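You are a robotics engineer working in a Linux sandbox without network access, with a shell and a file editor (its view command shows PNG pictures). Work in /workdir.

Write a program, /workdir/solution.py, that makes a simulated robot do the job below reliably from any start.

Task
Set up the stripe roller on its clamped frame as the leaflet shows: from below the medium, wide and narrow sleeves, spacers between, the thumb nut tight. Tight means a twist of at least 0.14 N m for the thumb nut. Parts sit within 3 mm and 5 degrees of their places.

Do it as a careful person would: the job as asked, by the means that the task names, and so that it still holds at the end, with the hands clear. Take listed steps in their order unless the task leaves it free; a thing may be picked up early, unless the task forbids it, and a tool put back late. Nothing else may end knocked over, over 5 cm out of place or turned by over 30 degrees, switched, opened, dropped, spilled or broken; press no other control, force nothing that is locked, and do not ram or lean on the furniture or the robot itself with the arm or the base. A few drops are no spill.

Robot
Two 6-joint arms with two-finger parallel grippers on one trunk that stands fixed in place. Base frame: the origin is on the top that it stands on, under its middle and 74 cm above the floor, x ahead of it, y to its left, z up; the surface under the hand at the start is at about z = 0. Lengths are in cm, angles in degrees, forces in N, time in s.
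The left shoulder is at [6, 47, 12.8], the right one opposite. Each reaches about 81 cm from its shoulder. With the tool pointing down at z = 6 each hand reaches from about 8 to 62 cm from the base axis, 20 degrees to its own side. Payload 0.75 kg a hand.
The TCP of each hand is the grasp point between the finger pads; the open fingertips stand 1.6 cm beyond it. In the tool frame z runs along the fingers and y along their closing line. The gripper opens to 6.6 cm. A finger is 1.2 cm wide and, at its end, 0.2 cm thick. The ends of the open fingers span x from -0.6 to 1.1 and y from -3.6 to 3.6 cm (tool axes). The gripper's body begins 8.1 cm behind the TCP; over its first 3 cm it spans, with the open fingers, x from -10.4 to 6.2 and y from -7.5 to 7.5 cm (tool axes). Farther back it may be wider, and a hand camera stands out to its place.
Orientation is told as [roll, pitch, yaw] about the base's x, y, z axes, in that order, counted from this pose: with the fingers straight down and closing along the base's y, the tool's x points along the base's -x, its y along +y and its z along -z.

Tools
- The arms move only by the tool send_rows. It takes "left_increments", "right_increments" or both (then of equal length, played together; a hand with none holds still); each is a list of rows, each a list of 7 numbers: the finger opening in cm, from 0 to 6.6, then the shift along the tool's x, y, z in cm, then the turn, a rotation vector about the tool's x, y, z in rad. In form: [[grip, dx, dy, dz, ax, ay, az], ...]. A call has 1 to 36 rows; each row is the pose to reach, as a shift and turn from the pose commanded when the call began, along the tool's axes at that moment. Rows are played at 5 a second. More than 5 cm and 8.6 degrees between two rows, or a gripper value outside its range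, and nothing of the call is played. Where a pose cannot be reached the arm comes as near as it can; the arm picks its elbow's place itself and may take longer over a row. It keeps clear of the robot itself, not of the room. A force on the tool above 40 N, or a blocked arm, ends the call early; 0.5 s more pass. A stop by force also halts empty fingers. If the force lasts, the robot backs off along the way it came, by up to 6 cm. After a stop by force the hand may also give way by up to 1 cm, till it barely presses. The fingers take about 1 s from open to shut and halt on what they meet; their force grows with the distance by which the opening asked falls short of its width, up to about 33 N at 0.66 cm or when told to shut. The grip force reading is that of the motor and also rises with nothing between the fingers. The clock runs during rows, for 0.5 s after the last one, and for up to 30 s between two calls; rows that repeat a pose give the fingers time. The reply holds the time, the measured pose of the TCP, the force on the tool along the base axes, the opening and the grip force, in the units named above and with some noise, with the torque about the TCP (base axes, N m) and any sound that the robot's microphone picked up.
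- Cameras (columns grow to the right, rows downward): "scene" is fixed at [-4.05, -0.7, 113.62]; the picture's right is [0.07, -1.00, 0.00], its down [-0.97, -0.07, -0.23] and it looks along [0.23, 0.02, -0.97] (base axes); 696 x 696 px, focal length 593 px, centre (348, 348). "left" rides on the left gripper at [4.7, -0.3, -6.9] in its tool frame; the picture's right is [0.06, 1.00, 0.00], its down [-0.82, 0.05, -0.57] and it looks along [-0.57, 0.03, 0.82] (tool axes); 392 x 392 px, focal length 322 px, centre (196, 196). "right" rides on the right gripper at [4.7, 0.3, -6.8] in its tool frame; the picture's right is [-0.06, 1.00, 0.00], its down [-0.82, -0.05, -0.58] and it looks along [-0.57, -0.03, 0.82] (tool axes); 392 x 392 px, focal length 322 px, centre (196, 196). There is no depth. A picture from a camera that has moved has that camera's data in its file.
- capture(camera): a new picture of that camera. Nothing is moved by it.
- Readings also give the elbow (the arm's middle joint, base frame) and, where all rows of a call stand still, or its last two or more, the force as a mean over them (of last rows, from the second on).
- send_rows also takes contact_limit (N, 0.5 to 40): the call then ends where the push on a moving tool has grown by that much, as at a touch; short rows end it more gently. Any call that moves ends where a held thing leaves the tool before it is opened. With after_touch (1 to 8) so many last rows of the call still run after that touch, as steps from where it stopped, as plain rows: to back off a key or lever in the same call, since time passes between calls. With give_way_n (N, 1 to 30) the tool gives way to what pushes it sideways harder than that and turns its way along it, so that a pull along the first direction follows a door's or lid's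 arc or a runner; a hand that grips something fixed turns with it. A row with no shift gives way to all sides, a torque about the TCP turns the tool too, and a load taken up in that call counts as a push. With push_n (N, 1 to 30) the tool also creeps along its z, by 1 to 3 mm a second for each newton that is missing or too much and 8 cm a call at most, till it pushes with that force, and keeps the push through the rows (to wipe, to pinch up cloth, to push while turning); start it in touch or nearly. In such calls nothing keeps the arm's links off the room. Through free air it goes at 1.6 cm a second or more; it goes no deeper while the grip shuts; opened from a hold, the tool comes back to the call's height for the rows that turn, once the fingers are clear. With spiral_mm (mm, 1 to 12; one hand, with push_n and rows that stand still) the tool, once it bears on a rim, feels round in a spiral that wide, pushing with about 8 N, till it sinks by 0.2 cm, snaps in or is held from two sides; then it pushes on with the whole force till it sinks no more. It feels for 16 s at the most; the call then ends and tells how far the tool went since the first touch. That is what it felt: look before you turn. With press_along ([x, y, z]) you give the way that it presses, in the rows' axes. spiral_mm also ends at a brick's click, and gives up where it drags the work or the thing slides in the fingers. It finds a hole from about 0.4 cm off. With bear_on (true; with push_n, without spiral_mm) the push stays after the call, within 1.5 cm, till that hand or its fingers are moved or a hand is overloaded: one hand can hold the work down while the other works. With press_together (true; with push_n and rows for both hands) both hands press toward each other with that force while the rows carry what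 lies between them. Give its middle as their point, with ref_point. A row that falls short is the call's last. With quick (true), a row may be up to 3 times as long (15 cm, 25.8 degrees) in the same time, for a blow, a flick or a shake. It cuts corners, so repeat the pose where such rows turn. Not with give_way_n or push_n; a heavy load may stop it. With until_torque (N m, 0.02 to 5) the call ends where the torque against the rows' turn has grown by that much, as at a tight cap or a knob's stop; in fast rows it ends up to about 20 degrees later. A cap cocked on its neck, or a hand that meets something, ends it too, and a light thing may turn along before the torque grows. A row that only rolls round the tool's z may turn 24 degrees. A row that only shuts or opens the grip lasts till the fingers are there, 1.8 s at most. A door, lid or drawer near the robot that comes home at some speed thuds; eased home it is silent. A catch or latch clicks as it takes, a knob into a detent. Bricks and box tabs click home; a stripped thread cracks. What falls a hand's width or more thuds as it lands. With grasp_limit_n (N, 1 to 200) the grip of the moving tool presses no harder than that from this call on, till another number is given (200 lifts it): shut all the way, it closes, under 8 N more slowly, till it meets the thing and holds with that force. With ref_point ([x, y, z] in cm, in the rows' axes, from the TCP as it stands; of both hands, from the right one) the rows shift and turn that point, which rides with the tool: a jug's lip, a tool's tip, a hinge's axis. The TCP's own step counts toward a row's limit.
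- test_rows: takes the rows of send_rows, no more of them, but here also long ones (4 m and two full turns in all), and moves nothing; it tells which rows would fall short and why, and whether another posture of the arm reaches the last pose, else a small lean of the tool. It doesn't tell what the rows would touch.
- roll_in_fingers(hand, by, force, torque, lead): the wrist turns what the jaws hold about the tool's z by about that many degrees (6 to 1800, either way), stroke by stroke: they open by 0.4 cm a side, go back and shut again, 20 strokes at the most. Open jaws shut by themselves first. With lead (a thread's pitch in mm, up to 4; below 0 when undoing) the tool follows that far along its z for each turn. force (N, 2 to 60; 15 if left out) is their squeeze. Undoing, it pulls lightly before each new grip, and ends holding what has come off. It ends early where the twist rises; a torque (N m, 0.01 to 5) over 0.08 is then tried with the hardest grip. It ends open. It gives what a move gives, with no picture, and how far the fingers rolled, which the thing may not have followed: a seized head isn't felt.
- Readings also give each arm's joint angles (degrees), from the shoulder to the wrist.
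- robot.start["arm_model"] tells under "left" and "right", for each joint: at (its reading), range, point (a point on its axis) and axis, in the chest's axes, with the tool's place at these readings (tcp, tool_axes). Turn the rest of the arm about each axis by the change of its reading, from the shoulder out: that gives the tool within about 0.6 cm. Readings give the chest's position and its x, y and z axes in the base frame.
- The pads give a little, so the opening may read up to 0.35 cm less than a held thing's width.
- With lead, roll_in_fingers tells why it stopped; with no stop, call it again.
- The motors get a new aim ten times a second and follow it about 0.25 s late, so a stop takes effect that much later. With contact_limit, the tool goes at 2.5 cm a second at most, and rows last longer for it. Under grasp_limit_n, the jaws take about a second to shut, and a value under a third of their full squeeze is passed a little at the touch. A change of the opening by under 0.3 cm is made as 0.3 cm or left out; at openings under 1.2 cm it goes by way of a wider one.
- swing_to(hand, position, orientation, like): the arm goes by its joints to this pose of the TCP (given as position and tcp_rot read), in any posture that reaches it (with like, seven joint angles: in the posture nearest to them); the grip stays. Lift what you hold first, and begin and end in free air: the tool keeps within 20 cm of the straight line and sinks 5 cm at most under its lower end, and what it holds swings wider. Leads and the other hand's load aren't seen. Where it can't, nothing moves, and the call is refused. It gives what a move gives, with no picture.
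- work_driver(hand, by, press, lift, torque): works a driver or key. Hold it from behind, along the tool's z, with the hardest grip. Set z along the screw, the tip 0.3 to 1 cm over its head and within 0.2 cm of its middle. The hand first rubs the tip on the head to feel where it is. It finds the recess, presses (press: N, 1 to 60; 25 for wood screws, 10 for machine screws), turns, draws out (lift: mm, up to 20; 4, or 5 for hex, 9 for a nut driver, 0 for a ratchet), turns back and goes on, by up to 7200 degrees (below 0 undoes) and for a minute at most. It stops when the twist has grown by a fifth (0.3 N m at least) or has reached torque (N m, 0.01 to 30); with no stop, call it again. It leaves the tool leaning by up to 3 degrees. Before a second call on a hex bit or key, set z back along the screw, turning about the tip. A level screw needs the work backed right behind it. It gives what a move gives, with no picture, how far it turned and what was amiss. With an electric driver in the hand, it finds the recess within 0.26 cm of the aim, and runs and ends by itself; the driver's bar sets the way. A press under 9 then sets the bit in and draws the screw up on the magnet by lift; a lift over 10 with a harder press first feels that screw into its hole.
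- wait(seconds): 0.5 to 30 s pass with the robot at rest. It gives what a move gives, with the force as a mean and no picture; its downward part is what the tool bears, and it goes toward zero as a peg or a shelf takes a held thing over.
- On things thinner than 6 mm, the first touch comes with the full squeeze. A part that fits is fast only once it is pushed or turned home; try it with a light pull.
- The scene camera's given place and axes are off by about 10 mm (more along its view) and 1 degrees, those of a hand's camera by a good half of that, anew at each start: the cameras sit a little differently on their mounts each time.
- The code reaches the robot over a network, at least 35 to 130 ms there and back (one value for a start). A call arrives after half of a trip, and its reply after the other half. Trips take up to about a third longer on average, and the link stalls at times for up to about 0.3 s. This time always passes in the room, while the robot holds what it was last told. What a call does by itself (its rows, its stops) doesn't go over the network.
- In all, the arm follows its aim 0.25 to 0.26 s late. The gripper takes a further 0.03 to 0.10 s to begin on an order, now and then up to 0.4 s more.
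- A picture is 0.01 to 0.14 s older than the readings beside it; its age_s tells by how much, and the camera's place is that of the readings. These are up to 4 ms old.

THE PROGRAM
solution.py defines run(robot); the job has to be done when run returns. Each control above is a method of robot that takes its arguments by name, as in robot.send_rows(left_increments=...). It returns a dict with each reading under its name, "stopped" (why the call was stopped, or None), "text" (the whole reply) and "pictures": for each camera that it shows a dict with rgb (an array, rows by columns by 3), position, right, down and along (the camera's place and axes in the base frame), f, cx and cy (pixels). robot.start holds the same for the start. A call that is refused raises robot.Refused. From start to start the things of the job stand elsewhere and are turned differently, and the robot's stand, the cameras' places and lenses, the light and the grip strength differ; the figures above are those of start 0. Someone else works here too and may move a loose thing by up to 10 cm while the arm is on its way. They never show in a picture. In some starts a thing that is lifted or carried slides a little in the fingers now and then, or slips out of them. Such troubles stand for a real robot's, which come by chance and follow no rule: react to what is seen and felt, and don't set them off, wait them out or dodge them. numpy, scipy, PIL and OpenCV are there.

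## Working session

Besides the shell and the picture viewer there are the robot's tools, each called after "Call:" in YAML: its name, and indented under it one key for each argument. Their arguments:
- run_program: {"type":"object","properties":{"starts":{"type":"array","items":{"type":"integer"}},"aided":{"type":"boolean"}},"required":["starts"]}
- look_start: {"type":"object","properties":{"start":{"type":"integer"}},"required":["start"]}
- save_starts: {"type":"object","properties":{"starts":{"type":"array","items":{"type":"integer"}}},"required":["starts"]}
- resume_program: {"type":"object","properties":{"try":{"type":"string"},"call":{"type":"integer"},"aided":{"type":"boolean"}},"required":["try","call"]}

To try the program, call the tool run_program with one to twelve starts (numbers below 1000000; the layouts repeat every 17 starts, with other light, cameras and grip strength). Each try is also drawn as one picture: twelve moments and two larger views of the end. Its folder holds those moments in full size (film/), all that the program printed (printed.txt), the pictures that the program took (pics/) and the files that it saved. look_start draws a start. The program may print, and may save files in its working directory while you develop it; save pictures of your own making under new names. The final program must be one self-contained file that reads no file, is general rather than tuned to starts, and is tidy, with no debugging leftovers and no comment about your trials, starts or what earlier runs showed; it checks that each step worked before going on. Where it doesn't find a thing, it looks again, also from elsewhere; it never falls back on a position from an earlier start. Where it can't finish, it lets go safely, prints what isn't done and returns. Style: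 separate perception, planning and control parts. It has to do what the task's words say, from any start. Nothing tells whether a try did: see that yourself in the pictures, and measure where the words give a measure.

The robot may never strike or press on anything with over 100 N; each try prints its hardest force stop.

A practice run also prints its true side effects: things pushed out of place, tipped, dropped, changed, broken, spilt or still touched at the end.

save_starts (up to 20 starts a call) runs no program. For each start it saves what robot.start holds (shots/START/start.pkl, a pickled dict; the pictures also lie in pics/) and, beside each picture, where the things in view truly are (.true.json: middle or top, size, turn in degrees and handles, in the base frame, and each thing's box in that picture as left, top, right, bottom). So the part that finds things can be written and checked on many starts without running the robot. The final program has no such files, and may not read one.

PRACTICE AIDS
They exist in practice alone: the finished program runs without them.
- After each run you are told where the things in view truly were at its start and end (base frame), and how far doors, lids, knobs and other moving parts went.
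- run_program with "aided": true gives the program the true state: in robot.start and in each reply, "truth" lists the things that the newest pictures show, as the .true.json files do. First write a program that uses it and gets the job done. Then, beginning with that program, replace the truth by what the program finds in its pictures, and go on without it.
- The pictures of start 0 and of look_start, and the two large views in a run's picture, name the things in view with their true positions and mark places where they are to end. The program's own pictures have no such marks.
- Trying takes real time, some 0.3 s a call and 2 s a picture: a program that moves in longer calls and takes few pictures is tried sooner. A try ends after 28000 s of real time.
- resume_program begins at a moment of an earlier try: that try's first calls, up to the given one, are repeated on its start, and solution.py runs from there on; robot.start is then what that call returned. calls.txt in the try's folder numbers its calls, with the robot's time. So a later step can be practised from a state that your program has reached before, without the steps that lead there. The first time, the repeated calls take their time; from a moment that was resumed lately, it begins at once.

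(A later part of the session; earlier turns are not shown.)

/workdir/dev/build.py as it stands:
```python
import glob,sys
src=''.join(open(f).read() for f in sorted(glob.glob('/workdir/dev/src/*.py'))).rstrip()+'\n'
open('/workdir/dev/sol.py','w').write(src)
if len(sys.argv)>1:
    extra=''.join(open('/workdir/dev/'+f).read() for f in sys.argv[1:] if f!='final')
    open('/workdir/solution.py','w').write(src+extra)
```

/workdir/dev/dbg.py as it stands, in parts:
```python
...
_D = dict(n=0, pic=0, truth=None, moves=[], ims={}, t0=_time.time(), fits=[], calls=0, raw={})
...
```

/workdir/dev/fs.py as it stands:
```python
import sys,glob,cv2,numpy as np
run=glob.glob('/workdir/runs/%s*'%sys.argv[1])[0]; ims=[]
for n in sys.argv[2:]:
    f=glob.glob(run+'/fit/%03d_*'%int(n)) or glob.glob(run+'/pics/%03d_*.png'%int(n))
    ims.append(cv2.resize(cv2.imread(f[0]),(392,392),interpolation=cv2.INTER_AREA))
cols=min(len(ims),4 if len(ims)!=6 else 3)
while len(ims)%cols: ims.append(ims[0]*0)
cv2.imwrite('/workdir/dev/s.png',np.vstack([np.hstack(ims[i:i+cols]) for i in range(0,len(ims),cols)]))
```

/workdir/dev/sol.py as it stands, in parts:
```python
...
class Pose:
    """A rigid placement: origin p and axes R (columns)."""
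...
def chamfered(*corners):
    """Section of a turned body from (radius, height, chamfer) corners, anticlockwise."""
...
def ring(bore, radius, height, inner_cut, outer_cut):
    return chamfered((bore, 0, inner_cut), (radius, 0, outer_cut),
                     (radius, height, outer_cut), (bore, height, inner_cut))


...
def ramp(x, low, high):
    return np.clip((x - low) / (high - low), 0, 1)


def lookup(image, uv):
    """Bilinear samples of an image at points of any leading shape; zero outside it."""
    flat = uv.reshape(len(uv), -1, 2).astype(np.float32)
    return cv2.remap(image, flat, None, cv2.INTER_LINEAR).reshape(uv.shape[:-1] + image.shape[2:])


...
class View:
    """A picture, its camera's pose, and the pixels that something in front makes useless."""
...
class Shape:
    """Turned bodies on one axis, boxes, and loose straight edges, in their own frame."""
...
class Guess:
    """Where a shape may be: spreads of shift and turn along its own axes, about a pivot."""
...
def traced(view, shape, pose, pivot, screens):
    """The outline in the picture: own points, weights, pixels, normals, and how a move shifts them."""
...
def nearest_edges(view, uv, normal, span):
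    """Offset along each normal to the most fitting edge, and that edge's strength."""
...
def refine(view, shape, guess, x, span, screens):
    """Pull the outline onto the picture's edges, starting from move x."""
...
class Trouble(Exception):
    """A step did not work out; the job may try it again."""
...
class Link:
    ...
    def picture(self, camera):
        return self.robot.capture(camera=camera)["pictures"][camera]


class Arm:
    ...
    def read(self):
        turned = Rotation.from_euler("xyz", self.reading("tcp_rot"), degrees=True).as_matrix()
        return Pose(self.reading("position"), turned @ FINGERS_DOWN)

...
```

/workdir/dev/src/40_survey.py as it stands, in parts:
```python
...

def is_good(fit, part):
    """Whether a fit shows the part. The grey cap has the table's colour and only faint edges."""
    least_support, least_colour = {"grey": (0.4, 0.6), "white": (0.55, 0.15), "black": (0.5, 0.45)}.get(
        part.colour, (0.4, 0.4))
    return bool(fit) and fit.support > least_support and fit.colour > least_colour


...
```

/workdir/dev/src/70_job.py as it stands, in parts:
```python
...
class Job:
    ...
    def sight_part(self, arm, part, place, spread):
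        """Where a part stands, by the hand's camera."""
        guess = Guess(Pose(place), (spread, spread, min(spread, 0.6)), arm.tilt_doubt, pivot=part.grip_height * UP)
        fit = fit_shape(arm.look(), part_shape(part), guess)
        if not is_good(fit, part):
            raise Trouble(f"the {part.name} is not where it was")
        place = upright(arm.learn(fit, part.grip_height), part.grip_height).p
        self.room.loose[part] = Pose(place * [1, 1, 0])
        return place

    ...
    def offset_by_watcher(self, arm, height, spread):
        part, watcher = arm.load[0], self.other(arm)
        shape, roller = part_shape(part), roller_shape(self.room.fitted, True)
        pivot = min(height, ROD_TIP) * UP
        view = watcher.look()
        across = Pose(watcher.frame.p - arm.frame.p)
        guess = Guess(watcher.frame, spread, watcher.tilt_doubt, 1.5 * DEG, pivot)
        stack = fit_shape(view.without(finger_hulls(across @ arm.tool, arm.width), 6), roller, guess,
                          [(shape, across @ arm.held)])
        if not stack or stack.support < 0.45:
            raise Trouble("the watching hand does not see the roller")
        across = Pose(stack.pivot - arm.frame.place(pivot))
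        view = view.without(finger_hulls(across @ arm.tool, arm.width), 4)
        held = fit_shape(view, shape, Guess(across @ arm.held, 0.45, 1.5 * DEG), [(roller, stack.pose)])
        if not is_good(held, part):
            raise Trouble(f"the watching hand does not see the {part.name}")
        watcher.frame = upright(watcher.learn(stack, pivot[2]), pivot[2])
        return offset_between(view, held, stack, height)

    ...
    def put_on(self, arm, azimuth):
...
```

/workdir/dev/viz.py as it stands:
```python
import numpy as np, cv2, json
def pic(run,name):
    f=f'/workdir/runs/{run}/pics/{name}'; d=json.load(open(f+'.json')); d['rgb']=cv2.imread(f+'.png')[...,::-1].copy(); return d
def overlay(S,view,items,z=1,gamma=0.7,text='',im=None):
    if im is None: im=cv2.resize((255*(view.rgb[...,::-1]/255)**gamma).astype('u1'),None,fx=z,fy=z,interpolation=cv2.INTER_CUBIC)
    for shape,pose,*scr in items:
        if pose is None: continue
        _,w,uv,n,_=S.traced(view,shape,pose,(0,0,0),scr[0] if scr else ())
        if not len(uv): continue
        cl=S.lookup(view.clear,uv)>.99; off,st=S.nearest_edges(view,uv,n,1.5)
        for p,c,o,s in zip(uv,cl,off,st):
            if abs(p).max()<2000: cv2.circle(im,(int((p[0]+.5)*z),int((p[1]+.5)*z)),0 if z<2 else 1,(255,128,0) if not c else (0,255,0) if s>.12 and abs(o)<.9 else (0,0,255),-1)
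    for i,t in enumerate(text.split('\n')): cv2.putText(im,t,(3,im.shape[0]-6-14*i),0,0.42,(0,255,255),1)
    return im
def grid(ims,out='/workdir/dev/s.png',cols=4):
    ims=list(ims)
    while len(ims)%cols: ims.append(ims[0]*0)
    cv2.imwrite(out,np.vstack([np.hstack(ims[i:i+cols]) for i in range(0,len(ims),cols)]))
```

```bash
cd /workdir/dev; grep -E "^==|SEAT|OFFSET|measured|Plan|TROUBLE" ../runs/011_start0/printed.txt | grep -v survey | cut -c1-170 | sed -e 's/np.float64//g' | tail -90; ls ../runs/011_start0/fit | tr '\n' ' '
```

```text
== get_ready call 0 sim 0 real 0
grey end cap Plan(side='right', tilt=0.4886921905584123, pick_azimuth=(1.9267456765139577), put_azimuth=(1.2552438317299266), place=None)
== pick call 14 sim 32 real 26
== put_on call 25 sim 50 real 35
   OFFSET [-0.4  -0.19 -0.7  -2.57  1.36] 0.04 <- [-0.3   0.11 -0.5   0.53  0.16] [-0.2  -0.46 -0.72 -3.44  0.88]
   measured at 19.9 truth [([30.9, -1.9, 21.3], 3)] grip [0.45 0.   1.71] [-29.77  -0.24 -48.95]
   OFFSET [-0.13  0.17 -0.3   1.72  1.95] 0.05 <- [-0.07  0.33 -0.16  1.47  1.87] [-0.32  0.41 -0.31  2.07  2.24]
   measured at 19.9 truth [([30.6, -2.0, 20.9], 0)] grip [ 0.42 -0.02  1.8 ] [-27.41   2.32 -50.26]
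   OFFSET [-0.12 -0.   -0.   -0.55 -1.27] 0.05 <- [-0.02  0.2   0.06  0.69 -0.8 ] [ 0.16 -0.38 -0.   -2.21 -2.59]
   measured at 19.9 truth [([30.6, -2.0, 20.5], 2)] grip [ 0.43 -0.    1.77] [-28.39   1.95 -49.73]
   OFFSET [-0.07 -0.1  -0.32  0.31  0.13] 0.04 <- [ 0.    0.09 -0.6   0.8   0.64] [ 0.24 -0.51 -0.32 -0.85 -0.82]
   measured at 19.25 truth [([30.5, -1.9, 20.4], 1)] grip [ 0.43 -0.01  1.78] [-27.96   2.49 -49.95]
   OFFSET [0.01 0.15 0.07 0.59 0.23] 0.05 <- [ 0.04  0.21  0.2  -0.16  1.27] [ 0.38 -0.34  0.03 -0.58 -0.83]
   measured at 18.15 truth [([30.5, -2.0, 18.8], 2)] grip [ 0.41 -0.03  1.83] [-27.     2.88 -50.46]
SEAT grey end cap 0.21772673971832024
core tube Plan(side='right', tilt=0.4886921905584123, pick_azimuth=(2.134701882761321), put_azimuth=(1.0807109065304936), place=None)
== pick call 64 sim 104 real 70
== put_on call 73 sim 117 real 77
   OFFSET [ 0.12 -0.87 -0.34  0.9   0.23] 0.63 <- [ 0.12 -0.87 -0.34  0.9   0.23]
   OFFSET [-0.07 -0.24 -0.33  0.76  0.12] 0.05 <- [ 0.12 -0.87 -0.34  0.9   0.23] [-0.47 -1.15 -0.45  1.17 -0.12]
   measured at 19.9 truth [([30.5, -1.8, 25.9], 1)] grip [0.63 0.01 1.56] [-27.12   0.59 -50.47]
   OFFSET [ 0.59 -0.32 -0.03  0.19 -0.22] 0.65 <- [ 0.59 -0.32 -0.03  0.19 -0.22]
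   OFFSET [ 0.21  0.04  0.    0.21 -0.31] 0.03 <- [ 0.59 -0.32 -0.03  0.19 -0.22] [-0.06 -0.62 -0.1   1.4  -0.86]
   measured at 6.72 truth [([30.3, -2.1, 12.4], 0)] grip [0.62 0.   1.58] [-27.09   0.36 -50.49]
   OFFSET [-0.22 -0.5  -0.06  1.39 -0.12] 0.67 <- [-0.22 -0.5  -0.06  1.39 -0.12]
   measured at 5.62 truth [([30.4, -2.1, 11.3], 0)] grip [ 0.62 -0.01  1.51] [-25.9    0.08 -51.11]
SEAT core tube 0.05227876989301983
medium sleeve Plan(side='left', tilt=0.6108652381980153, pick_azimuth=(-0.446800456378056), put_azimuth=(-1.1172303583393728), place=None)
== pick call 110 sim 180 real 121
== put_on call 126 sim 201 real 131
   OFFSET [-0.3   0.13 -0.16 -0.75  0.28] 0.06 <- [-0.26  0.03 -0.17 -0.05  0.36] [-0.33 -0.01 -0.2  -2.1   0.62]
   measured at 19.9 truth [([30.7, -2.0, 21.3], 1)] grip [ 0.19 -0.    1.53] [-32.93  -0.02 -46.89]
   OFFSET [-0.2  -0.15 -0.68  1.84  0.13] 0.06 <- [-0.24 -0.03 -0.51  1.19 -0.31] [-0.28 -0.4  -0.8   1.61  0.2 ]
   measured at 17.52 truth [([30.6, -1.9, 19.5], 1)] grip [0.19 0.   1.54] [-32.83  -0.18 -46.96]
   OFFSET [-0.    0.12 -0.28 -0.53  0.54] 0.05 <- [-0.06  0.24 -0.03 -1.93 -0.44] [-0.06 -0.13 -0.28  0.3   0.58]
   measured at 17.52 truth [([30.4, -2.1, 19.0], 1)] grip [0.18 0.   1.55] [-32.85  -0.05 -46.94]
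   OFFSET [-0.02  0.    0.17  0.13  0.23] 0.05 <- [-0.04  0.01  0.05 -0.38 -0.04] [-0.05 -0.21  0.33  0.12  0.21]
   measured at 16.42 truth [([30.4, -1.9, 17.4], 0)] grip [0.18 0.   1.55] [-32.8   -0.18 -46.98]
SEAT medium sleeve 0.2588752275873105
blue spacer Plan(side='right', tilt=0.4886921905584123, pick_azimuth=(0.12071643867845683), put_azimuth=(1.0807109065304936), place=None)
== pick call 165 sim 251 real 169
== put_on call 178 sim 269 real 178
   OFFSET [ 0.07  0.06 -0.41  0.29 -0.39] 0.06 <- [ 0.14  0.17 -0.42 -0.46  0.08] [-0.03  0.84 -0.46  0.89 -0.37]
   measured at 19.9 truth [([30.3, -2.2, 21.4], 1)] grip [0.21 0.01 1.52] [-26.86  -0.39 -50.61]
   OFFSET [-0.02  0.01 -0.11  0.42 -0.27] 0.05 <- [ 0.07  0.19 -0.45 -0.8   0.2 ] [-0.09  0.89  0.14  0.48 -0.18]
   measured at 17.52 truth [([30.3, -2.1, 19.0], 0)] grip [0.22 0.   1.52] [-26.91  -0.27 -50.58]
   OFFSET [-0.06 -0.09  0.17  1.6  -0.21] 0.05 <- [-0.04 -0.02  0.01  2.45 -1.2 ] [-0.16  0.93  0.46  0.54 -0.  ]
   measured at 16.42 truth [([30.3, -2.3, 17.6], 0)] grip [0.21 0.   1.52] [-26.83  -0.26 -50.62]
SEAT blue spacer 0.1557366758015215
wide sleeve Plan(side='left', tilt=0.4886921905584123, pick_azimuth=(-1.3053738191181123), put_azimuth=(-1.1172303583393728), place=None)
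== pick call 210 sim 319 real 217
== put_on call 223 sim 334 real 228
   OFFSET [-0.19 -0.61 -0.41  0.75  0.08] 0.06 <- [-0.25 -0.46 -0.27  0.32 -0.61] [-0.29 -1.12 -0.44  0.27  0.33]
   measured at 19.9 truth [([30.7, -1.4, 22.7], 0)] grip [0.4  0.01 1.65] [-27.02  -0.07 -50.53]
   OFFSET [ 0.06 -0.1  -0.15  0.34 -0.32] 0.06 <- [ 0.03  0.03 -0.7  -1.58 -1.02] [-0.02 -0.5  -0.12  0.53 -0.18]
   measured at 17.52 truth [([30.4, -2.1, 20.0], 2)] grip [0.41 0.01 1.65] [-27.02  -0.04 -50.52]
   OFFSET [-0.04  0.02  0.09 -1.22  0.61] 0.06 <- [ 0.11 -0.3  -0.19 -1.76  0.11] [-0.15 -0.58  0.21 -1.24  0.76]
   measured at 16.42 truth [([30.5, -2.0, 18.5], 2)] grip [0.41 0.01 1.64] [-27.02  -0.07 -50.53]
SEAT wide sleeve 0.008611340187810512
green spacer Plan(side='right', tilt=0.3490658503988659, pick_azimuth=(1.618129111936867), put_azimuth=(1.0807109065304936), place=None)
== pick call 254 sim 378 real 266
== put_on call 265 sim 392 real 274
   OFFSET [-0.04  0.63  0.04  2.08 -1.2 ] 0.06 <- [-0.09  0.56  0.08  0.14 -0.72] [ 0.    0.26  0.04  5.43 -0.77]
   measured at 19.9 truth [([30.5, -2.7, 20.6], 1)] grip [0.18 0.   1.7 ] [-19.2    0.11 -53.98]
   OFFSET [-0.16 -0.13 -0.   -1.58  0.56] 0.06 <- [-0.15 -0.11 -0.04 -2.01  0.95] [-0.16 -0.1   0.01 -1.37  0.52]
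   measured at 19.9 truth [([30.6, -2.0, 20.7], 2)] grip [0.18 0.   1.7 ] [-19.17   0.23 -53.99]
   OFFSET [-0.01  0.08 -0.28  0.02 -0.01] 0.06 <- [ 0.01  0.11 -0.29  0.05 -0.22] [-0.07  0.57 -0.27  0.33  0.1 ]
   measured at 17.52 truth [([30.4, -2.2, 18.5], 0)] grip [0.18 0.   1.68] [-19.55   0.18 -53.86]
   OFFSET [ 0.    0.07  0.21  0.43 -0.53] 0.05 <- [ 0.06  0.17  0.07  1.04 -0.6 ] [-0.    0.3   0.32 -0.61 -0.75]
   measured at 16.42 truth [([30.4, -2.3, 16.9], 1)] grip [0.19 0.01 1.69] [-19.73   0.19 -53.79]
SEAT green spacer -0.025386446067045654
narrow sleeve Plan(side='left', tilt=0.4886921905584123, pick_azimuth=(-0.05106399023988106), put_azimuth=(-1.1172303583393728), place=None)
== pick call 294 sim 434 real 315
== put_on call 308 sim 450 real 325
   OFFSET [-0.41 -0.77 -0.02  0.44 -0.51] 0.09 <- [-0.44 -0.69  0.05  0.54 -0.48] [-0.41 -0.54 -0.04  0.27 -0.51]
   measured at 19.9 truth [([30.7, -1.6, 20.7], 1)] grip [0.22 0.03 1.56] [-26.67   0.18 -50.71]
   OFFSET [ 0.01  0.16 -0.32 -0.08 -0.02] 0.08 <- [ 0.01  0.16 -0.34 -0.26 -0.01] [ 0.02  0.42 -0.31  0.27 -0.05]
   measured at 19.9 truth [([30.3, -2.5, 21.0], 1)] grip [0.21 0.02 1.57] [-26.61   0.14 -50.74]
   OFFSET [-0.11 -0.09 -0.36  1.78 -0.08] 0.07 <- [-0.18  0.07 -0.29  1.39 -0.74] [-0.1   0.07 -0.36  1.35  0.13]
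   measured at 17.52 truth [([30.4, -2.3, 18.6], 1)] grip [0.21 0.03 1.56] [-26.75   0.17 -50.67]
   OFFSET [ 0.1   0.04  0.07 -0.26 -0.34] 0.07 <- [ 0.09  0.03  0.02 -0.9  -0.99] [ 0.11  0.16  0.11 -0.13 -0.18]
   measured at 16.42 truth [([30.2, -2.4, 17.0], 2)] grip [0.22 0.02 1.55] [-26.81   0.19 -50.63]
SEAT narrow sleeve -0.010253471675232717
orange end cap Plan(side='right', tilt=0.4886921905584123, pick_azimuth=(1.060449111794771), put_azimuth=(1.0807109065304936), place=None)
== pick call 337 sim 491 real 368
== put_on call 351 sim 506 real 378
005_left.jpg 007_left.jpg 009_right.jpg 011_right.jpg 016_right.jpg 018_right.jpg 022_right.jpg 025_right.jpg 027_left.jpg 030_right.jpg 031_left.jpg 034_right.jpg 035_left.jpg 037_right.jpg 038_left.jpg 040_right.jpg 041_left.jpg 048_right.jpg 049_left.jpg 061_right.jpg 066_right.jpg 068_right.jpg 070_right.jpg 073_right.jpg 075_left.jpg 078_right.jpg 079_left.jpg 081_left.jpg 089_left.jpg 090_right.jpg 091_left.jpg 093_left.jpg 101_right.jpg 102_left.jpg 107_right.jpg 112_left.jpg 114_left.jpg 118_left.jpg 126_left.jpg 128_right.jpg 131_left.jpg 132_right.jpg 135_left.jpg 136_right.jpg 138_left.jpg 139_right.jpg 149_left.jpg 150_right.jpg 162_left.jpg 167_right.jpg 170_right.jpg 172_right.jpg 178_right.jpg 180_left.jpg 183_right.jpg 184_left.jpg 187_right.jpg 188_left.jpg 196_right.jpg 197_left.jpg 207_right.jpg 212_left.jpg 214_left.jpg 219_left.jpg 223_left.jpg 225_right.jpg 228_left.jpg 229_right.jpg 232_left.jpg 233_right.jpg 241_left.jpg 242_right.jpg 251_left.jpg 256_right.jpg 258_right.jpg 262_right.jpg 265_right.jpg 267_left.jpg 270_right.jpg 271_left.jpg 273_right.jpg 274_left.jpg 277_right.jpg 278_left.jpg 284_right.jpg 285_left.jpg 291_right.jpg 296_left.jpg 298_left.jpg 300_left.jpg 308_left.jpg 310_right.jpg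 313_left.jpg 314_right.jpg 316_left.jpg 317_right.jpg 320_left.jpg 321_right.jpg 328_left.jpg 329_right.jpg 334_left.jpg 339_right.jpg 341_right.jpg 346_right.jpg 351_right.jpg 353_left.jpg 356_right.jpg 
```

```bash
cd /workdir/dev; python3 fs.py 011 040 061 102 107 162 188 334 356
```

```text
(no output)
```

View /workdir/dev/s.png

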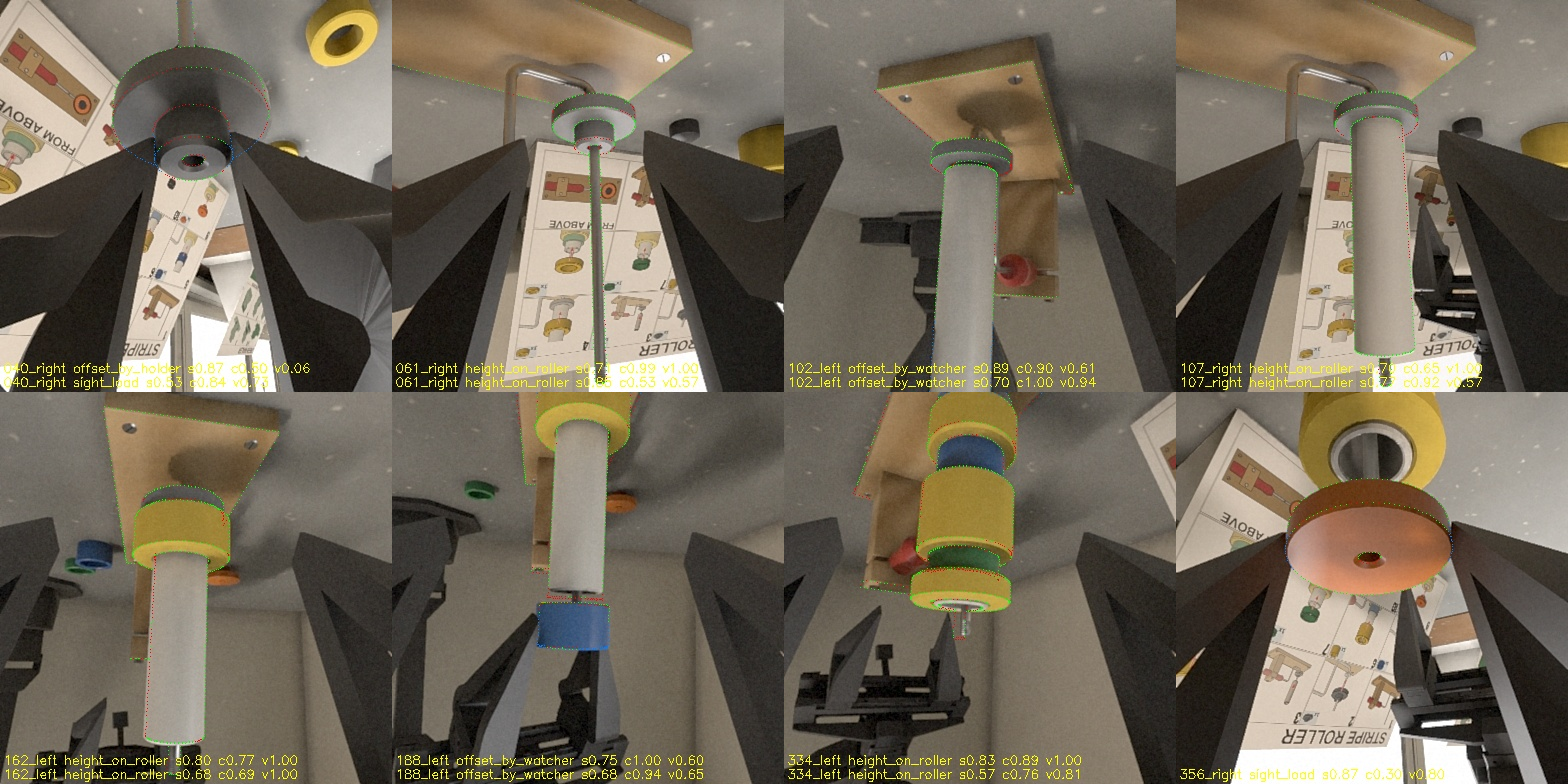

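```bash
cd /workdir/dev; sed -n '349,353p' ../runs/011_start0/calls.txt | cut -c1-150; ls ../runs/011_start0/state | tr '\n' ' '; python3 - <<'E'
p='src/70_job.py'; s=open(p).read()
s=s.replace('''        if not is_good(fit, part):
            raise Trouble(f"the {part.name} does not sit''','''        if not is_good(fit, part, by_colour=False):
            raise Trouble(f"the {part.name} does not sit''')
s=s.replace('''        if not is_good(held, part):''','''        if not is_good(held, part, by_colour=False):''')
open(p,'w').write(s)
p='src/40_survey.py'; s=open(p).read()
s=s.replace("def is_good(fit, part):","def is_good(fit, part, by_colour=True):").replace("and fit.colour > least_colour","and (fit.colour > least_colour or not by_colour)")
open(p,'w').write(s)
E
cat > resume.py <<'E'
STATE='/workdir/runs/011_start0/state/351.pkl'
def go(job):
    arm=job.arms['right']
    job.link.picture('scene'); T=_D['truth']; print(T if not isinstance(T,dict) else T.keys())
    try:
        job.put_on(arm, 1.08)
    finally:
        job.link.picture('left'); T=_D['truth']; T = T['things'] if isinstance(T, dict) else T
        for t in T: print(t['name'], t['centre'], t.get('tilt'))
E
python3 build.py dbg.py
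```

```text
349 504.6 s send_rows
350 506.0 s send_rows
351 506.1 s capture
352 511.4 s send_rows
353 511.5 s capture
000.pkl 002.pkl 013.pkl 025.pkl 063.pkl 073.pkl 109.pkl 126.pkl 164.pkl 178.pkl 209.pkl 223.pkl 253.pkl 265.pkl 293.pkl 308.pkl 336.pkl 351.pkl 
```

Call:
resume_program:
  try: "011_start0"
  call: 351
  aided: true

```text
start 0: the program ran to its end; ended at 539 s after 29 calls; force stops 0; side effects: none; picture: runs/012_start0/film.png
truly, at the start (base frame, cm): grey end cap middle [40.5, -6.0, 1.1], turned -124.0 degrees; orange end cap middle [39.2, -27.5, 1.1], turned -131.0 degrees; core tube middle [14.9, -20.5, 6.0], turned -80.0 degrees; medium roller sleeve middle [21.6, 13.5, 1.3], turned -122.0 degrees; blue spacer middle [22.4, -22.5, 1.2], turned 130.0 degrees; wide roller sleeve middle [33.5, 20.6, 2.1], turned 56.0 degrees; green spacer middle [19.4, -30.0, 0.7], turned -73.0 degrees; narrow roller sleeve middle [30.0, 32.1, 0.7], turned -69.0 degrees; thumb nut middle [35.5, 10.9, 0.8], turned 143.0 degrees; leaflet middle [51.8, 21.4, 13.3], turned -85.0 degrees; red tester pot middle [22.5, 70.0, 1.5], turned -85.0 degrees; right window middle [76.2, 55.3, 53.7], turned to 0.0 degrees (shut 0.0, open 40.0)
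truly, at the end (base frame, cm): grey end cap middle [30.5, -2.0, 5.3], turned -156.0 degrees; orange end cap middle [30.5, -2.0, 17.0], turned -128.0 degrees; medium roller sleeve middle [30.5, -2.0, 6.4], turned -156.0 degrees; blue spacer middle [30.4, -2.1, 8.8], turned -175.0 degrees; wide roller sleeve middle [30.4, -2.1, 12.1], turned 66.0 degrees; green spacer middle [30.4, -2.0, 14.9], turned -104.0 degrees; narrow roller sleeve middle [30.4, -2.0, 16.3], turned -131.0 degrees; thumb nut middle [35.5, 10.9, 0.8], turned 143.0 degrees; leaflet middle [51.8, 21.4, 13.3], turned -85.0 degrees
truly, parts that move: right window turns from 0 (shut) to 40 (open) degrees: 0 at the start, 0 to 0 on the way, 0 at the end
pos [29.41 -2.42 -0.05]
   OFFSET [-0.25 -0.27  0.02 -9.39  5.12] 0.07 <- [-0.43 -0.57  0.22 -7.93  3.63] [-0.24  0.09 -0.01 -9.99  5.62]
   measured at 18.15 truth [([30.4, -2.2, 19.0], 15)] grip [-0.09 -0.02  1.84] [-18.92   0.39 -54.08]
     mv[374] r n2 lower err [0.11 0.24 0.39] [ 0.7 -0.6  0.1] lead [-0.33 -0.42 -1.23] F [2.3 5.2 7.9] w 4.88
     mv[375] r n3 lower err [0.15 0.34 0.94] [ 1.6 -0.8 -0.2] lead [-0.09 -0.94 -2.16] F [ 2.3  6.  13.7] w 4.88
   grip[376] right 6.0 -> 5.96 0.1
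     mv[377] r n6 let_go err [-0.02  0.07  0.14] [ 0.3 -0.2 -0. ] lead [ 0.12 -0.1   1.37] F [-0.4 -0.2 -1.2] w 5.96
     mv[378] r n5 check_seat err [-0.06 -0.27  0.01] [-0.   0.  -0.3] lead [-0.31  0.09  0.42] F [1.2 0.5 0. ] w 5.96
     fit 379_right height_on_roller s0.76 c0.62 v0.59 d [-0.07 -0.25  0.02] tilt [-0.83 -0.72] 0.4s
     fit 379_right height_on_roller s0.97 c0.17 v1.00 d [ 0.04 -0.   -1.59] tilt [-0.58 -0.62] 0.1s
     learn right [ 0.14  0.31  0.53 -1.07  2.14 -2.02] left tilt [-0.52 -0.52] pos [29.77 -2.67 -0.07]
SEAT orange end cap None
grey end cap [30.5, -2.0, 5.3] 0
orange end cap [30.5, -2.0, 17.0] 0
core tube [30.5, -2.0, 11.1] 0
medium roller sleeve [30.5, -2.0, 6.4] 0
blue spacer [30.4, -2.1, 8.8] 0
wide roller sleeve [30.4, -2.1, 12.1] 0
green spacer [30.4, -2.0, 14.9] 0
narrow roller sleeve [30.4, -2.0, 16.3] 0
thumb nut [35.5, 10.9, 0.8] 0
leaflet [51.8, 21.4, 13.3] 0
CRASH Traceback (most recent call last):
  File "solution.py", line 1792, in _
    try: old(robot)
         ~~~^^^^^^^
  File "solution.py", line 1708, in <lambda>
    new = lambda *a, **k: f(old, *a, **k)
                          ~^^^^^^^^^^^^^^
  File "solution.py", line 1789, in _
    g['go'](job)
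    ~~~~~~~^^^^^
  File "<string>", line 6, in go
  File "solution.py", line 1708, in <lambda>
    new = lambda *a, **k: f(old, *a, **k)
                          ~^^^^^^^^^^^^^^
  File "solution.py", line 1783, in _
    _save(self); return old(self, *a, **k)
                        ~~~^^^^^^^^^^^^^^^
  File "solution.py", line 1708, in <lambda>
    new = lambda *a, **k: f(old, *a, **k)
                          ~^^^^^^^^^^^^^^
  File "solution.py", line 1764, in _
    r = old(self, *a, **k)
  File "solution.py", line 1620, in put_on
    self.check_seat(arm, part)
    ~~~~~~~~~~~~~~~^^^^^^^^^^^
  File "solution.py", line 1644, in check_seat
    raise Trouble(f"the {part.name} is not on its seat")
<run_path>.Trouble: the orange end cap is not on its seat

END calls 380 real 343
```

```bash
cd /workdir/dev; cat ../runs/012_start0/printed.txt | cut -c1-1200 | head -3;  cat ../runs/012_start0/printed.txt | sed -n '3,60p' | grep -vE "learn" | cut -c1-190; ls ../runs/012_start0/fit | tr '\n' ' '; python3 fs.py 012 $(ls ../runs/012_start0/fit | cut -c1-3 | tail -7) 356
```

```text
[{'name': 'orange end cap', 'centre': [39.3, -27.6, 4.2], 'size': [4.9, 4.9, 2.1], 'yaw': -131.0, 'tilt': 0, 'foot_top_z': [3.1, 5.3]}, {'name': 'core tube', 'centre': [30.4, -2.1, 11.1], 'size': [3.0, 3.0, 12.0], 'yaw': -139.0, 'tilt': 2, 'foot_top_z': [5.1, 17.2]}, {'name': 'medium roller sleeve', 'centre': [30.5, -2.0, 6.3], 'size': [5.5, 5.5, 2.5], 'yaw': -156.0, 'tilt': 0, 'foot_top_z': [5.1, 7.6]}, {'name': 'wide roller sleeve', 'centre': [30.4, -2.2, 12.1], 'size': [5.5, 5.5, 4.2], 'yaw': 66.0, 'tilt': 0, 'foot_top_z': [10.0, 14.2]}, {'name': 'narrow roller sleeve', 'centre': [30.3, -2.3, 16.3], 'size': [5.5, 5.5, 1.4], 'yaw': -131.0, 'tilt': 0, 'foot_top_z': [15.6, 17.0]}, {'name': 'thumb nut',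 'centre': [35.5, 10.9, 0.8], 'size': [2.8, 2.8, 1.6], 'yaw': 143.0, 'tilt': 0, 'foot_top_z': [0.0, 1.6]}, {'name': 'leaflet', 'centre': [51.8, 21.4, 13.3], 'size': [42.0, 19.3, 26.5], 'yaw': -85.0, 'tilt': 0, 'foot_top_z': [0.0, 26.5]}, {'name': 'red tester pot', 'centre': [22.5, 70.0, 1.5], 'size': [3.6, 3.6, 3.0], 'yaw': -85.0, 'tilt': 0, 'foot_top_z': [0.0, 3.0]}, {'name': 'right window', 'centre': [76.2, 55.3, 53.7], 'handles': [[69.5, 91.4, 45.0]], 'moves': 'turns', 'axis': [0.0
== put_on call 352 sim 506 real 313
     mv[353] l n21 travel err [-0.17  0.51 -0.81] [ 1.4 -0.4  0.1] lead [-0.   -0.53  0.62] F [-2.5  1.6  0.1] w 6.60
     mv[353] l n21 travel err [-0.17  0.51 -0.81] [ 1.4 -0.4  0.1] lead [-0.   -0.53  0.62] F [-2.5  1.6  0.1] w 6.60
     fit 354_left sight_frame s0.61 c0.92 v0.80 d [0.4  0.   0.11] tilt [0.33 0.43] 0.4s
     mv[355] r n24 travel err [-0.13  0.12 -0.63] [-1.2 -0.1  0.7] lead [0.   0.24 0.44] F [-1.3 -2.8 -1.5] w 4.88
     mv[356] r n1 settle err [ 0.16 -0.29 -0.22] [-0.6 -0.2 -0.3] lead [ 0.06 -0.3   0.9 ] F [2.  2.6 0.8] w 4.88
     mv[357] r n1 settle err [0.01 0.04 0.  ] [ 0.4  0.3 -0.3] lead [-0.26  0.09 -0.11] F [ 0.8  0.4 -0.2] w 4.88
     fit 358_right sight_load s0.86 c0.33 v0.80 d [ 0.01  0.01 -0.02] tilt [ 0.04 -0.54] 0.2s
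     fit 358_right offset_by_holder s0.68 c0.65 v0.35 d [0.34 0.31 0.43] tilt [1.99 1.38] 0.3s
     fit 359_left offset_by_watcher s0.61 c0.90 v0.80 d [-0.01 -0.03 -0.01] tilt [0.15 0.44] 0.3s
     fit 359_left offset_by_watcher s0.71 c0.57 v0.73 d [-0.26 -1.19 -0.29] tilt [ 0.55 -2.25] 0.1s
   OFFSET [ 0.23  0.13  0.24 -1.14  0.16] 0.07 <- [ 0.36  0.28  0.27 -1.92  1.95] [ 0.25  1.14  0.12 -2.7  -0.4 ]
   measured at 19.9 truth [([30.1, -2.5, 20.8], 1)] grip [ 0.33 -0.    1.59] [-27.26   0.16 -50.4 ]
     mv[360] r n1 settle err [-0.03  0.05  0.06] [0.2 0.1 0.2] lead [-0.1   0.33  0.51] F [-0.8 -3.  -1.8] w 4.88
     fit 361_right sight_load s0.86 c0.30 v0.80 d [-0.   -0.01  0.  ] tilt [0.38 0.44] 0.2s
     fit 361_right offset_by_holder s0.69 c0.61 v0.36 d [ 0.06  0.02 -0.01] tilt [ 1.21 -0.48] 0.3s
     fit 362_left offset_by_watcher s0.61 c0.89 v0.80 d [-0.02 -0.01  0.03] tilt [0.07 0.46] 0.4s
     fit 362_left offset_by_watcher s0.75 c0.61 v0.67 d [ 0.   -1.07  0.19] tilt [ 0.25 -1.2 ] 0.1s
   OFFSET [ 0.02 -0.13 -0.78  0.38  0.13] 0.07 <- [ 0.11 -0.03 -0.73  0.92  0.82] [ 0.04  1.03 -0.9  -1.65 -0.18]
   measured at 19.25 truth [([30.3, -2.3, 21.1], 1)] grip [ 0.33 -0.    1.58] [-27.35   0.12 -50.34]
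     mv[363] r n1 settle err [ 0.11 -0.21 -0.14] [-0.6  0.1 -0.3] lead [ 0.   -0.28  0.91] F [0.9 2.8 1. ] w 4.88
     mv[364] r n1 settle err [ 0.13 -0.07  0.02] [ 0.2 -0.2 -0.2] lead [-0.52 -0.    0.89] F [1.2 1.8 0. ] w 4.88
     mv[365] r n1 settle err [-0.07  0.07  0.17] [ 0.3 -0.  -0.1] lead [-0.21  0.38  0.44] F [-1.  -2.3 -1. ] w 4.88
     mv[366] r n1 settle err [-0.08 -0.08 -0.09] [-0.2  0.  -0.1] lead [ 0.12 -0.08 -0.25] F [-0.3 -0.3  0.1] w 4.88
     mv[367] r n1 settle err [-0.07 -0.06 -0.07] [-0.3  0.  -0. ] lead [0.35 0.24 0.48] F [-2.1 -2.7 -0.8] w 4.88
     mv[368] r n1 lower err [-0.02  0.09 -0.07] [0.2 0.  0.1] lead [ 0.18 -0.19 -0.28] F [-0.4 -0.2  0.5] w 4.88
     mv[369] r n1 lower err [-0.04  0.    0.05] [0.2 0.4 0.2] lead [ 0.18 -0.22 -0.42] F [-1.4  0.1  4.4] w 4.88
     mv[370] r n1 lower err [0.02 0.03 0.32] [ 0.  -0.1  0.1] lead [-0.18 -0.07 -0.78] F [-1.3  0.2  6.7] w 4.88
     mv[371] r n1 lower err [ 0.02  0.07 -0.14] [ 0.1 -0.2  0.1] lead [-0.2  -0.15 -0.64] F [1.2 1.6 2.1] w 4.88
     fit 372_right sight_load s0.63 c0.60 v0.86 d [ 0.25  0.43 -0.02] tilt [-4.29 -7.95] 0.2s
     fit 372_right offset_by_holder s0.57 c0.58 v0.38 d [-0.04  0.13  0.08] tilt [-0.67 -0.02] 0.3s
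     fit 373_left offset_by_watcher s0.62 c0.89 v0.79 d [-0.   -0.05 -0.02] tilt [0.05 0.2 ] 0.4s
     fit 373_left offset_by_watcher s0.54 c0.79 v0.62 d [-0.15 -0.79  0.16] tilt [-5.58 -9.79] 0.1s
   OFFSET [-0.25 -0.27  0.02 -9.39  5.12] 0.07 <- [-0.43 -0.57  0.22 -7.93  3.63] [-0.24  0.09 -0.01 -9.99  5.62]
   measured at 18.15 truth [([30.4, -2.2, 19.0], 15)] grip [-0.09 -0.02  1.84] [-18.92   0.39 -54.08]
     mv[374] r n2 lower err [0.11 0.24 0.39] [ 0.7 -0.6  0.1] lead [-0.33 -0.42 -1.23] F [2.3 5.2 7.9] w 4.88
     mv[375] r n3 lower err [0.15 0.34 0.94] [ 1.6 -0.8 -0.2] lead [-0.09 -0.94 -2.16] F [ 2.3  6.  13.7] w 4.88
   grip[376] right 6.0 -> 5.96 0.1
     mv[377] r n6 let_go err [-0.02  0.07  0.14] [ 0.3 -0.2 -0. ] lead [ 0.12 -0.1   1.37] F [-0.4 -0.2 -1.2] w 5.96
     mv[378] r n5 check_seat err [-0.06 -0.27  0.01] [-0.   0.  -0.3] lead [-0.31  0.09  0.42] F [1.2 0.5 0. ] w 5.96
     fit 379_right height_on_roller s0.76 c0.62 v0.59 d [-0.07 -0.25  0.02] tilt [-0.83 -0.72] 0.4s
     fit 379_right height_on_roller s0.97 c0.17 v1.00 d [ 0.04 -0.   -1.59] tilt [-0.58 -0.62] 0.1s
SEAT orange end cap None
grey end cap [30.5, -2.0, 5.3] 0
orange end cap [30.5, -2.0, 17.0] 0
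core tube [30.5, -2.0, 11.1] 0
medium roller sleeve [30.5, -2.0, 6.4] 0
blue spacer [30.4, -2.1, 8.8] 0
wide roller sleeve [30.4, -2.1, 12.1] 0
green spacer [30.4, -2.0, 14.9] 0
narrow roller sleeve [30.4, -2.0, 16.3] 0
thumb nut [35.5, 10.9, 0.8] 0
leaflet [51.8, 21.4, 13.3] 0
CRASH Traceback (most recent call last):
  File "solution.py", line 1792, in _
354_left.jpg 358_right.jpg 359_left.jpg 361_right.jpg 362_left.jpg 372_right.jpg 373_left.jpg 379_right.jpg Traceback (most recent call last):
  File "/workdir/dev/fs.py", line 5, in <module>
    ims.append(cv2.resize(cv2.imread(f[0]),(392,392),interpolation=cv2.INTER_AREA))
                                     ~^^^
IndexError: list index out of range
```

View /workdir/dev/s.png

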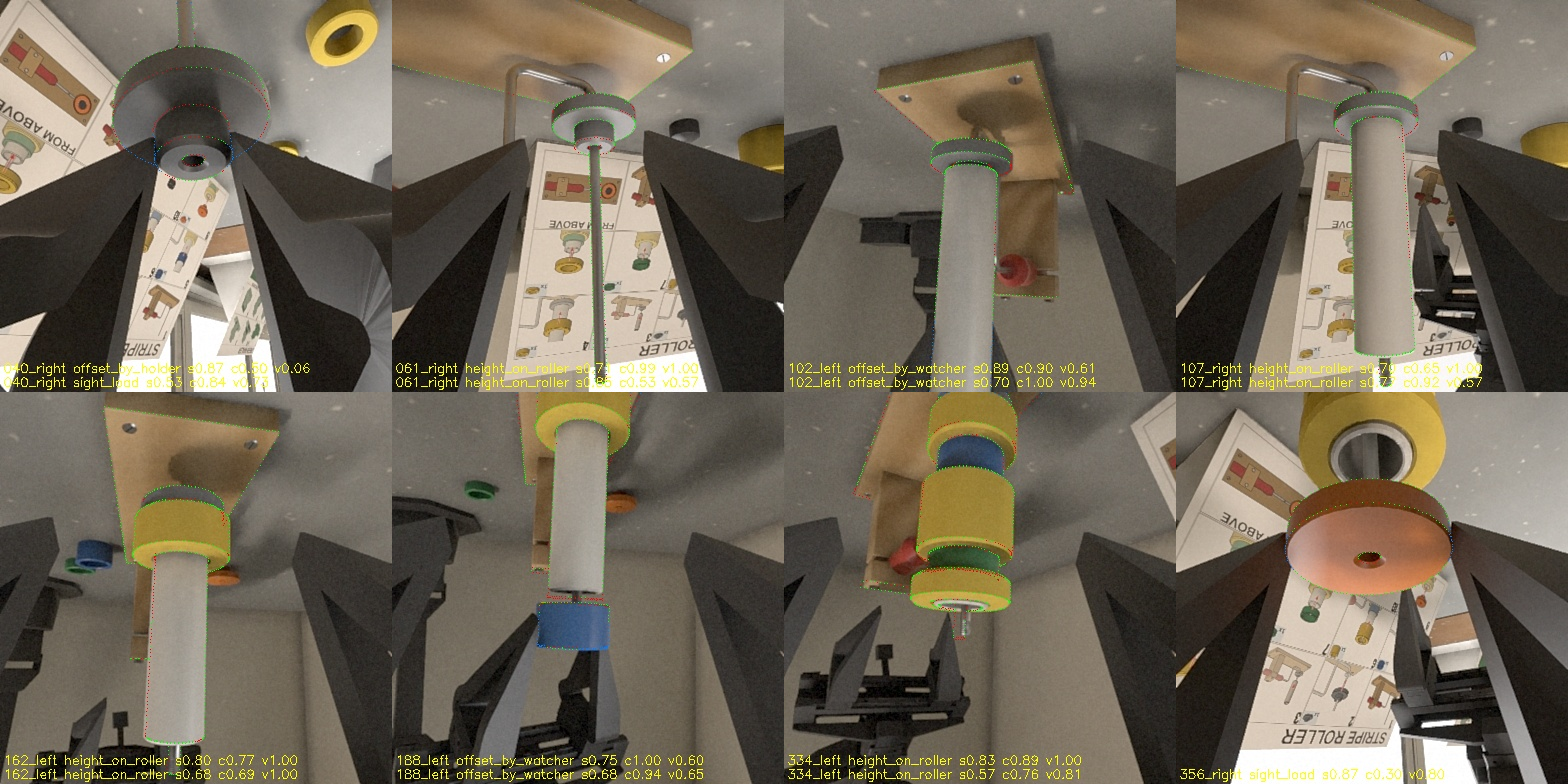

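```bash
cd /workdir/dev; cat > fs.py <<'E'
import sys,glob,os,cv2,numpy as np
if os.path.exists('/workdir/dev/s.png'): os.remove('/workdir/dev/s.png')
run=glob.glob('/workdir/runs/%s*'%sys.argv[1])[0]; ims=[]
have={int(os.path.basename(f).split('_')[0]):f for f in glob.glob(run+'/fit/*.jpg')}
for n in sys.argv[2:]:
    n=int(n); k=sorted(have)[n] if n<0 else min(have,key=lambda h:abs(h-n))
    ims.append(cv2.resize(cv2.imread(have[k]),(392,392),interpolation=cv2.INTER_AREA))
cols=min(len(ims),4 if len(ims)!=6 else 3)
while len(ims)%cols: ims.append(ims[0]*0)
cv2.imwrite('/workdir/dev/s.png',np.vstack([np.hstack(ims[i:i+cols]) for i in range(0,len(ims),cols)]))
E
python3 fs.py 012 361 362 372 379; python3 - <<'E'
import cv2
im=cv2.imread('/workdir/dev/s.png'); 
cr=[im[60:320,k*392+66:k*392+326] for k in range(4)]
cv2.imwrite('/workdir/dev/s.png',cv2.resize(cv2.hconcat(cr),None,fx=1.5,fy=1.5,interpolation=cv2.INTER_CUBIC))
E
```

```text
(no output)
```

View /workdir/dev/s.png

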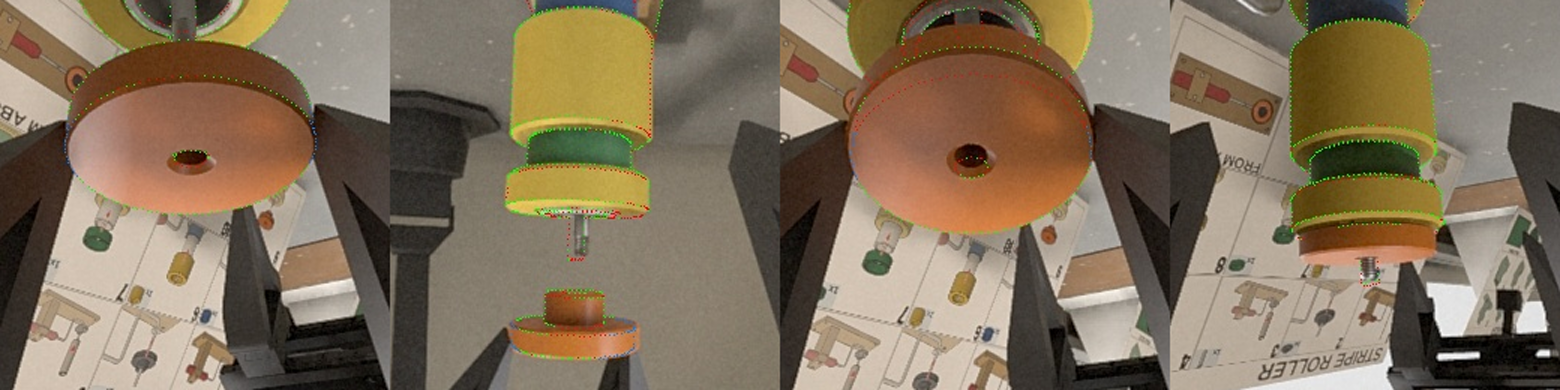

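```bash
cd /workdir/dev; grep -E "grip\[" ../runs/011_start0/printed.txt | grep " 0.0 ->"; cat > load.py <<'E'
import pickle,glob,numpy as np,cv2
import sol as S
def load(run):
    return pickle.load(open(glob.glob('/workdir/runs/%s*/dbg.pkl'%run)[0],'rb'))
def view_of(D,f):
    q=dict(D['raw'][f['key']]); q['rgb']=cv2.imdecode(q['rgb'],1)
    v=S.View(q,S.Pose(*f['cam'])); v.clear=np.unpackbits(f['clear'])[:v.clear.size].reshape(v.clear.shape).astype(np.float32); return v
def shape_of(d):
    s=S.Shape(); s.__dict__.update(d); return s
def screens_of(f): return [(shape_of(s),S.Pose(p,R)) for s,p,R in f['screens']]
def guess_of(f):
    g=f['guess']; return S.Guess(S.Pose(g[0],g[1]),*g[2:])
E
cat > dims.py <<'E'
import sys; from load import *
np.set_printoptions(precision=3,suppress=True,linewidth=200)
Ds=[load(r) for r in sys.argv[1:]]
def cases(part):
    out=[]
    for D in Ds:
        for f in D['fits']:
            b=f['shape']['bodies']
            if len(b)==1 and b[0][1]==part.colour and abs(b[0][0][:,1].max()-part.height)<.01 and f['fit'] and f['fit'][2]>.42 and f['who'] in('sight_part','sight_load','height_on_roller'):
                out.append((view_of(D,f),S.Pose(*f['fit'][:2]),screens_of(f)))
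    return out[::max(1,len(out)//10)]
def score(cs,section,col):
    sh=S.Shape([(section,col)]); t=0
    for v,p,sc in cs:
        fit=S.refine(v,sh,S.Guess(p,.5,3*S.DEG),np.zeros(6),4,sc)
        if not fit: continue
        _,w,uv,n,_=S.traced(v,sh,fit.pose,(0,0,0),sc); c=S.lookup(v.clear,uv)>.99
        o,s=S.nearest_edges(v,uv[c],n[c],1.5); t+=(w[c]*S.ramp(s,.06,.25)*np.exp(-(o/.6)**2)).sum()/w[c].sum()
    return t/len(cs)
def opt(name,cs,make,x,steps,col):
    x=np.array(x,float); best=score(cs,make(*x),col); print(name,len(cs),x,'%.3f'%best)
    for it in range(2):
        for i,s in enumerate(steps):
            vals=[x[i]+k*s/(1+it) for k in(-2,-1,1,2)]; sc=[]
            for v in vals:
                y=x.copy(); y[i]=v; sc.append(score(cs,make(*y),col) if v>0 else 0)
            if max(sc)>best: best=max(sc); x[i]=vals[int(np.argmax(sc))]
    print('   ->',x,'%.3f'%best,flush=True)
cap=lambda R,F,b,bc,h,hc,oc: S.chamfered((h,0,hc),(R,0,oc),(R,F,oc),(b,F,0),(b,2.1,bc),(h,2.1,hc))
ucap=lambda *a:(cap(*a)*[1,-1]+[0,2.1])[::-1]
st=[.04,.04,.025,.04,.02,.03,.025]
opt('grey',cases(S.GREY_CAP),cap,[2.4,.9,1.17,.1,.33,.12,.08],st,'grey')
opt('orange',cases(S.ORANGE_CAP),ucap,[2.4,.9,1.17,.1,.33,.12,.08],st,'orange')
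for p in (S.MEDIUM,S.WIDE,S.NARROW,S.BLUE,S.GREEN,S.TUBE):
    x=[p.section[:,0].min(),p.radius]+([.12,.17] if p in S.SLEEVES else [.04,.04] if p is S.TUBE else [.12,.08])
    opt(p.name,cases(p),lambda b,r,i,o:S.ring(b,r,p.height,i,o),x,[.025,.025,.03,.03],p.colour)
E
time python3 dims.py 011 012
```

```text
   grip[23] right 0.0 -> 2.24 33.3
   grip[71] right 0.0 -> 2.96 33.3
   grip[124] left 0.0 -> 5.4 33.0
   grip[176] right 0.0 -> 4.08 33.1
   grip[221] left 0.0 -> 5.44 33.0
   grip[263] right 0.0 -> 4.04 32.7
   grip[306] left 0.0 -> 5.4 32.9
   grip[349] right 0.0 -> 4.88 33.0
grey 10 [2.4  0.9  1.17 0.1  0.33 0.12 0.08] 0.418
   -> [2.48  0.94  1.17  0.2   0.33  0.105 0.105] 0.682
orange 9 [2.4  0.9  1.17 0.1  0.33 0.12 0.08] 0.773
   -> [2.46  0.9   1.17  0.1   0.34  0.135 0.08 ] 0.818
medium sleeve 9 [1.53 2.7  0.12 0.17] 0.674
   -> [1.555 2.737 0.135 0.17 ] 0.800
wide sleeve 8 [1.53 2.7  0.12 0.17] 0.650
   -> [1.555 2.75  0.15  0.185] 0.789
narrow sleeve 9 [1.53 2.7  0.12 0.17] 0.723
   -> [1.53  2.7   0.135 0.155] 0.763
blue spacer 8 [1.53 2.   0.12 0.08] 0.698
   -> [1.53  2.025 0.15  0.095] 0.783
green spacer 9 [1.53 2.   0.12 0.08] 0.679
   -> [1.542 2.038 0.15  0.08 ] 0.782
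core tube 8 [1.2  1.5  0.04 0.04] 0.621
   -> [1.137 1.475 0.07  0.1  ] 0.682
real	0m44.232s
user	0m43.234s
sys	0m0.555s
```

```bash
cd /workdir/dev; cat > crop.py <<'E'
import sys; from load import *
out=[]
for a in sys.argv[1:]:
    run,n,x,y,s=a.split(','); D=load(run); k=min(D['raw'],key=lambda k:abs(int(k.split('_')[0])-int(n))); im=cv2.imdecode(D['raw'][k]['rgb'],1)[...,::-1]
    x,y,s=int(x),int(y),int(s); c=im[max(0,y-s):y+s,max(0,x-s):x+s].astype(np.float32); c=np.clip(255*((c-c.min())/(c.max()-c.min()))**.75,0,255).astype(np.uint8)
    out.append(cv2.resize(c,(392,392),interpolation=cv2.INTER_CUBIC))
cols=min(4,len(out))
while len(out)%cols: out.append(out[0]*0)
cv2.imwrite('s.png',np.vstack([np.hstack(out[i:i+cols]) for i in range(0,len(out),cols)]))
E
python3 crop.py 012,362,190,245,55 011,40,196,140,50 011,61,202,125,50 011,356,196,55,55
```

```text
(no output)
```

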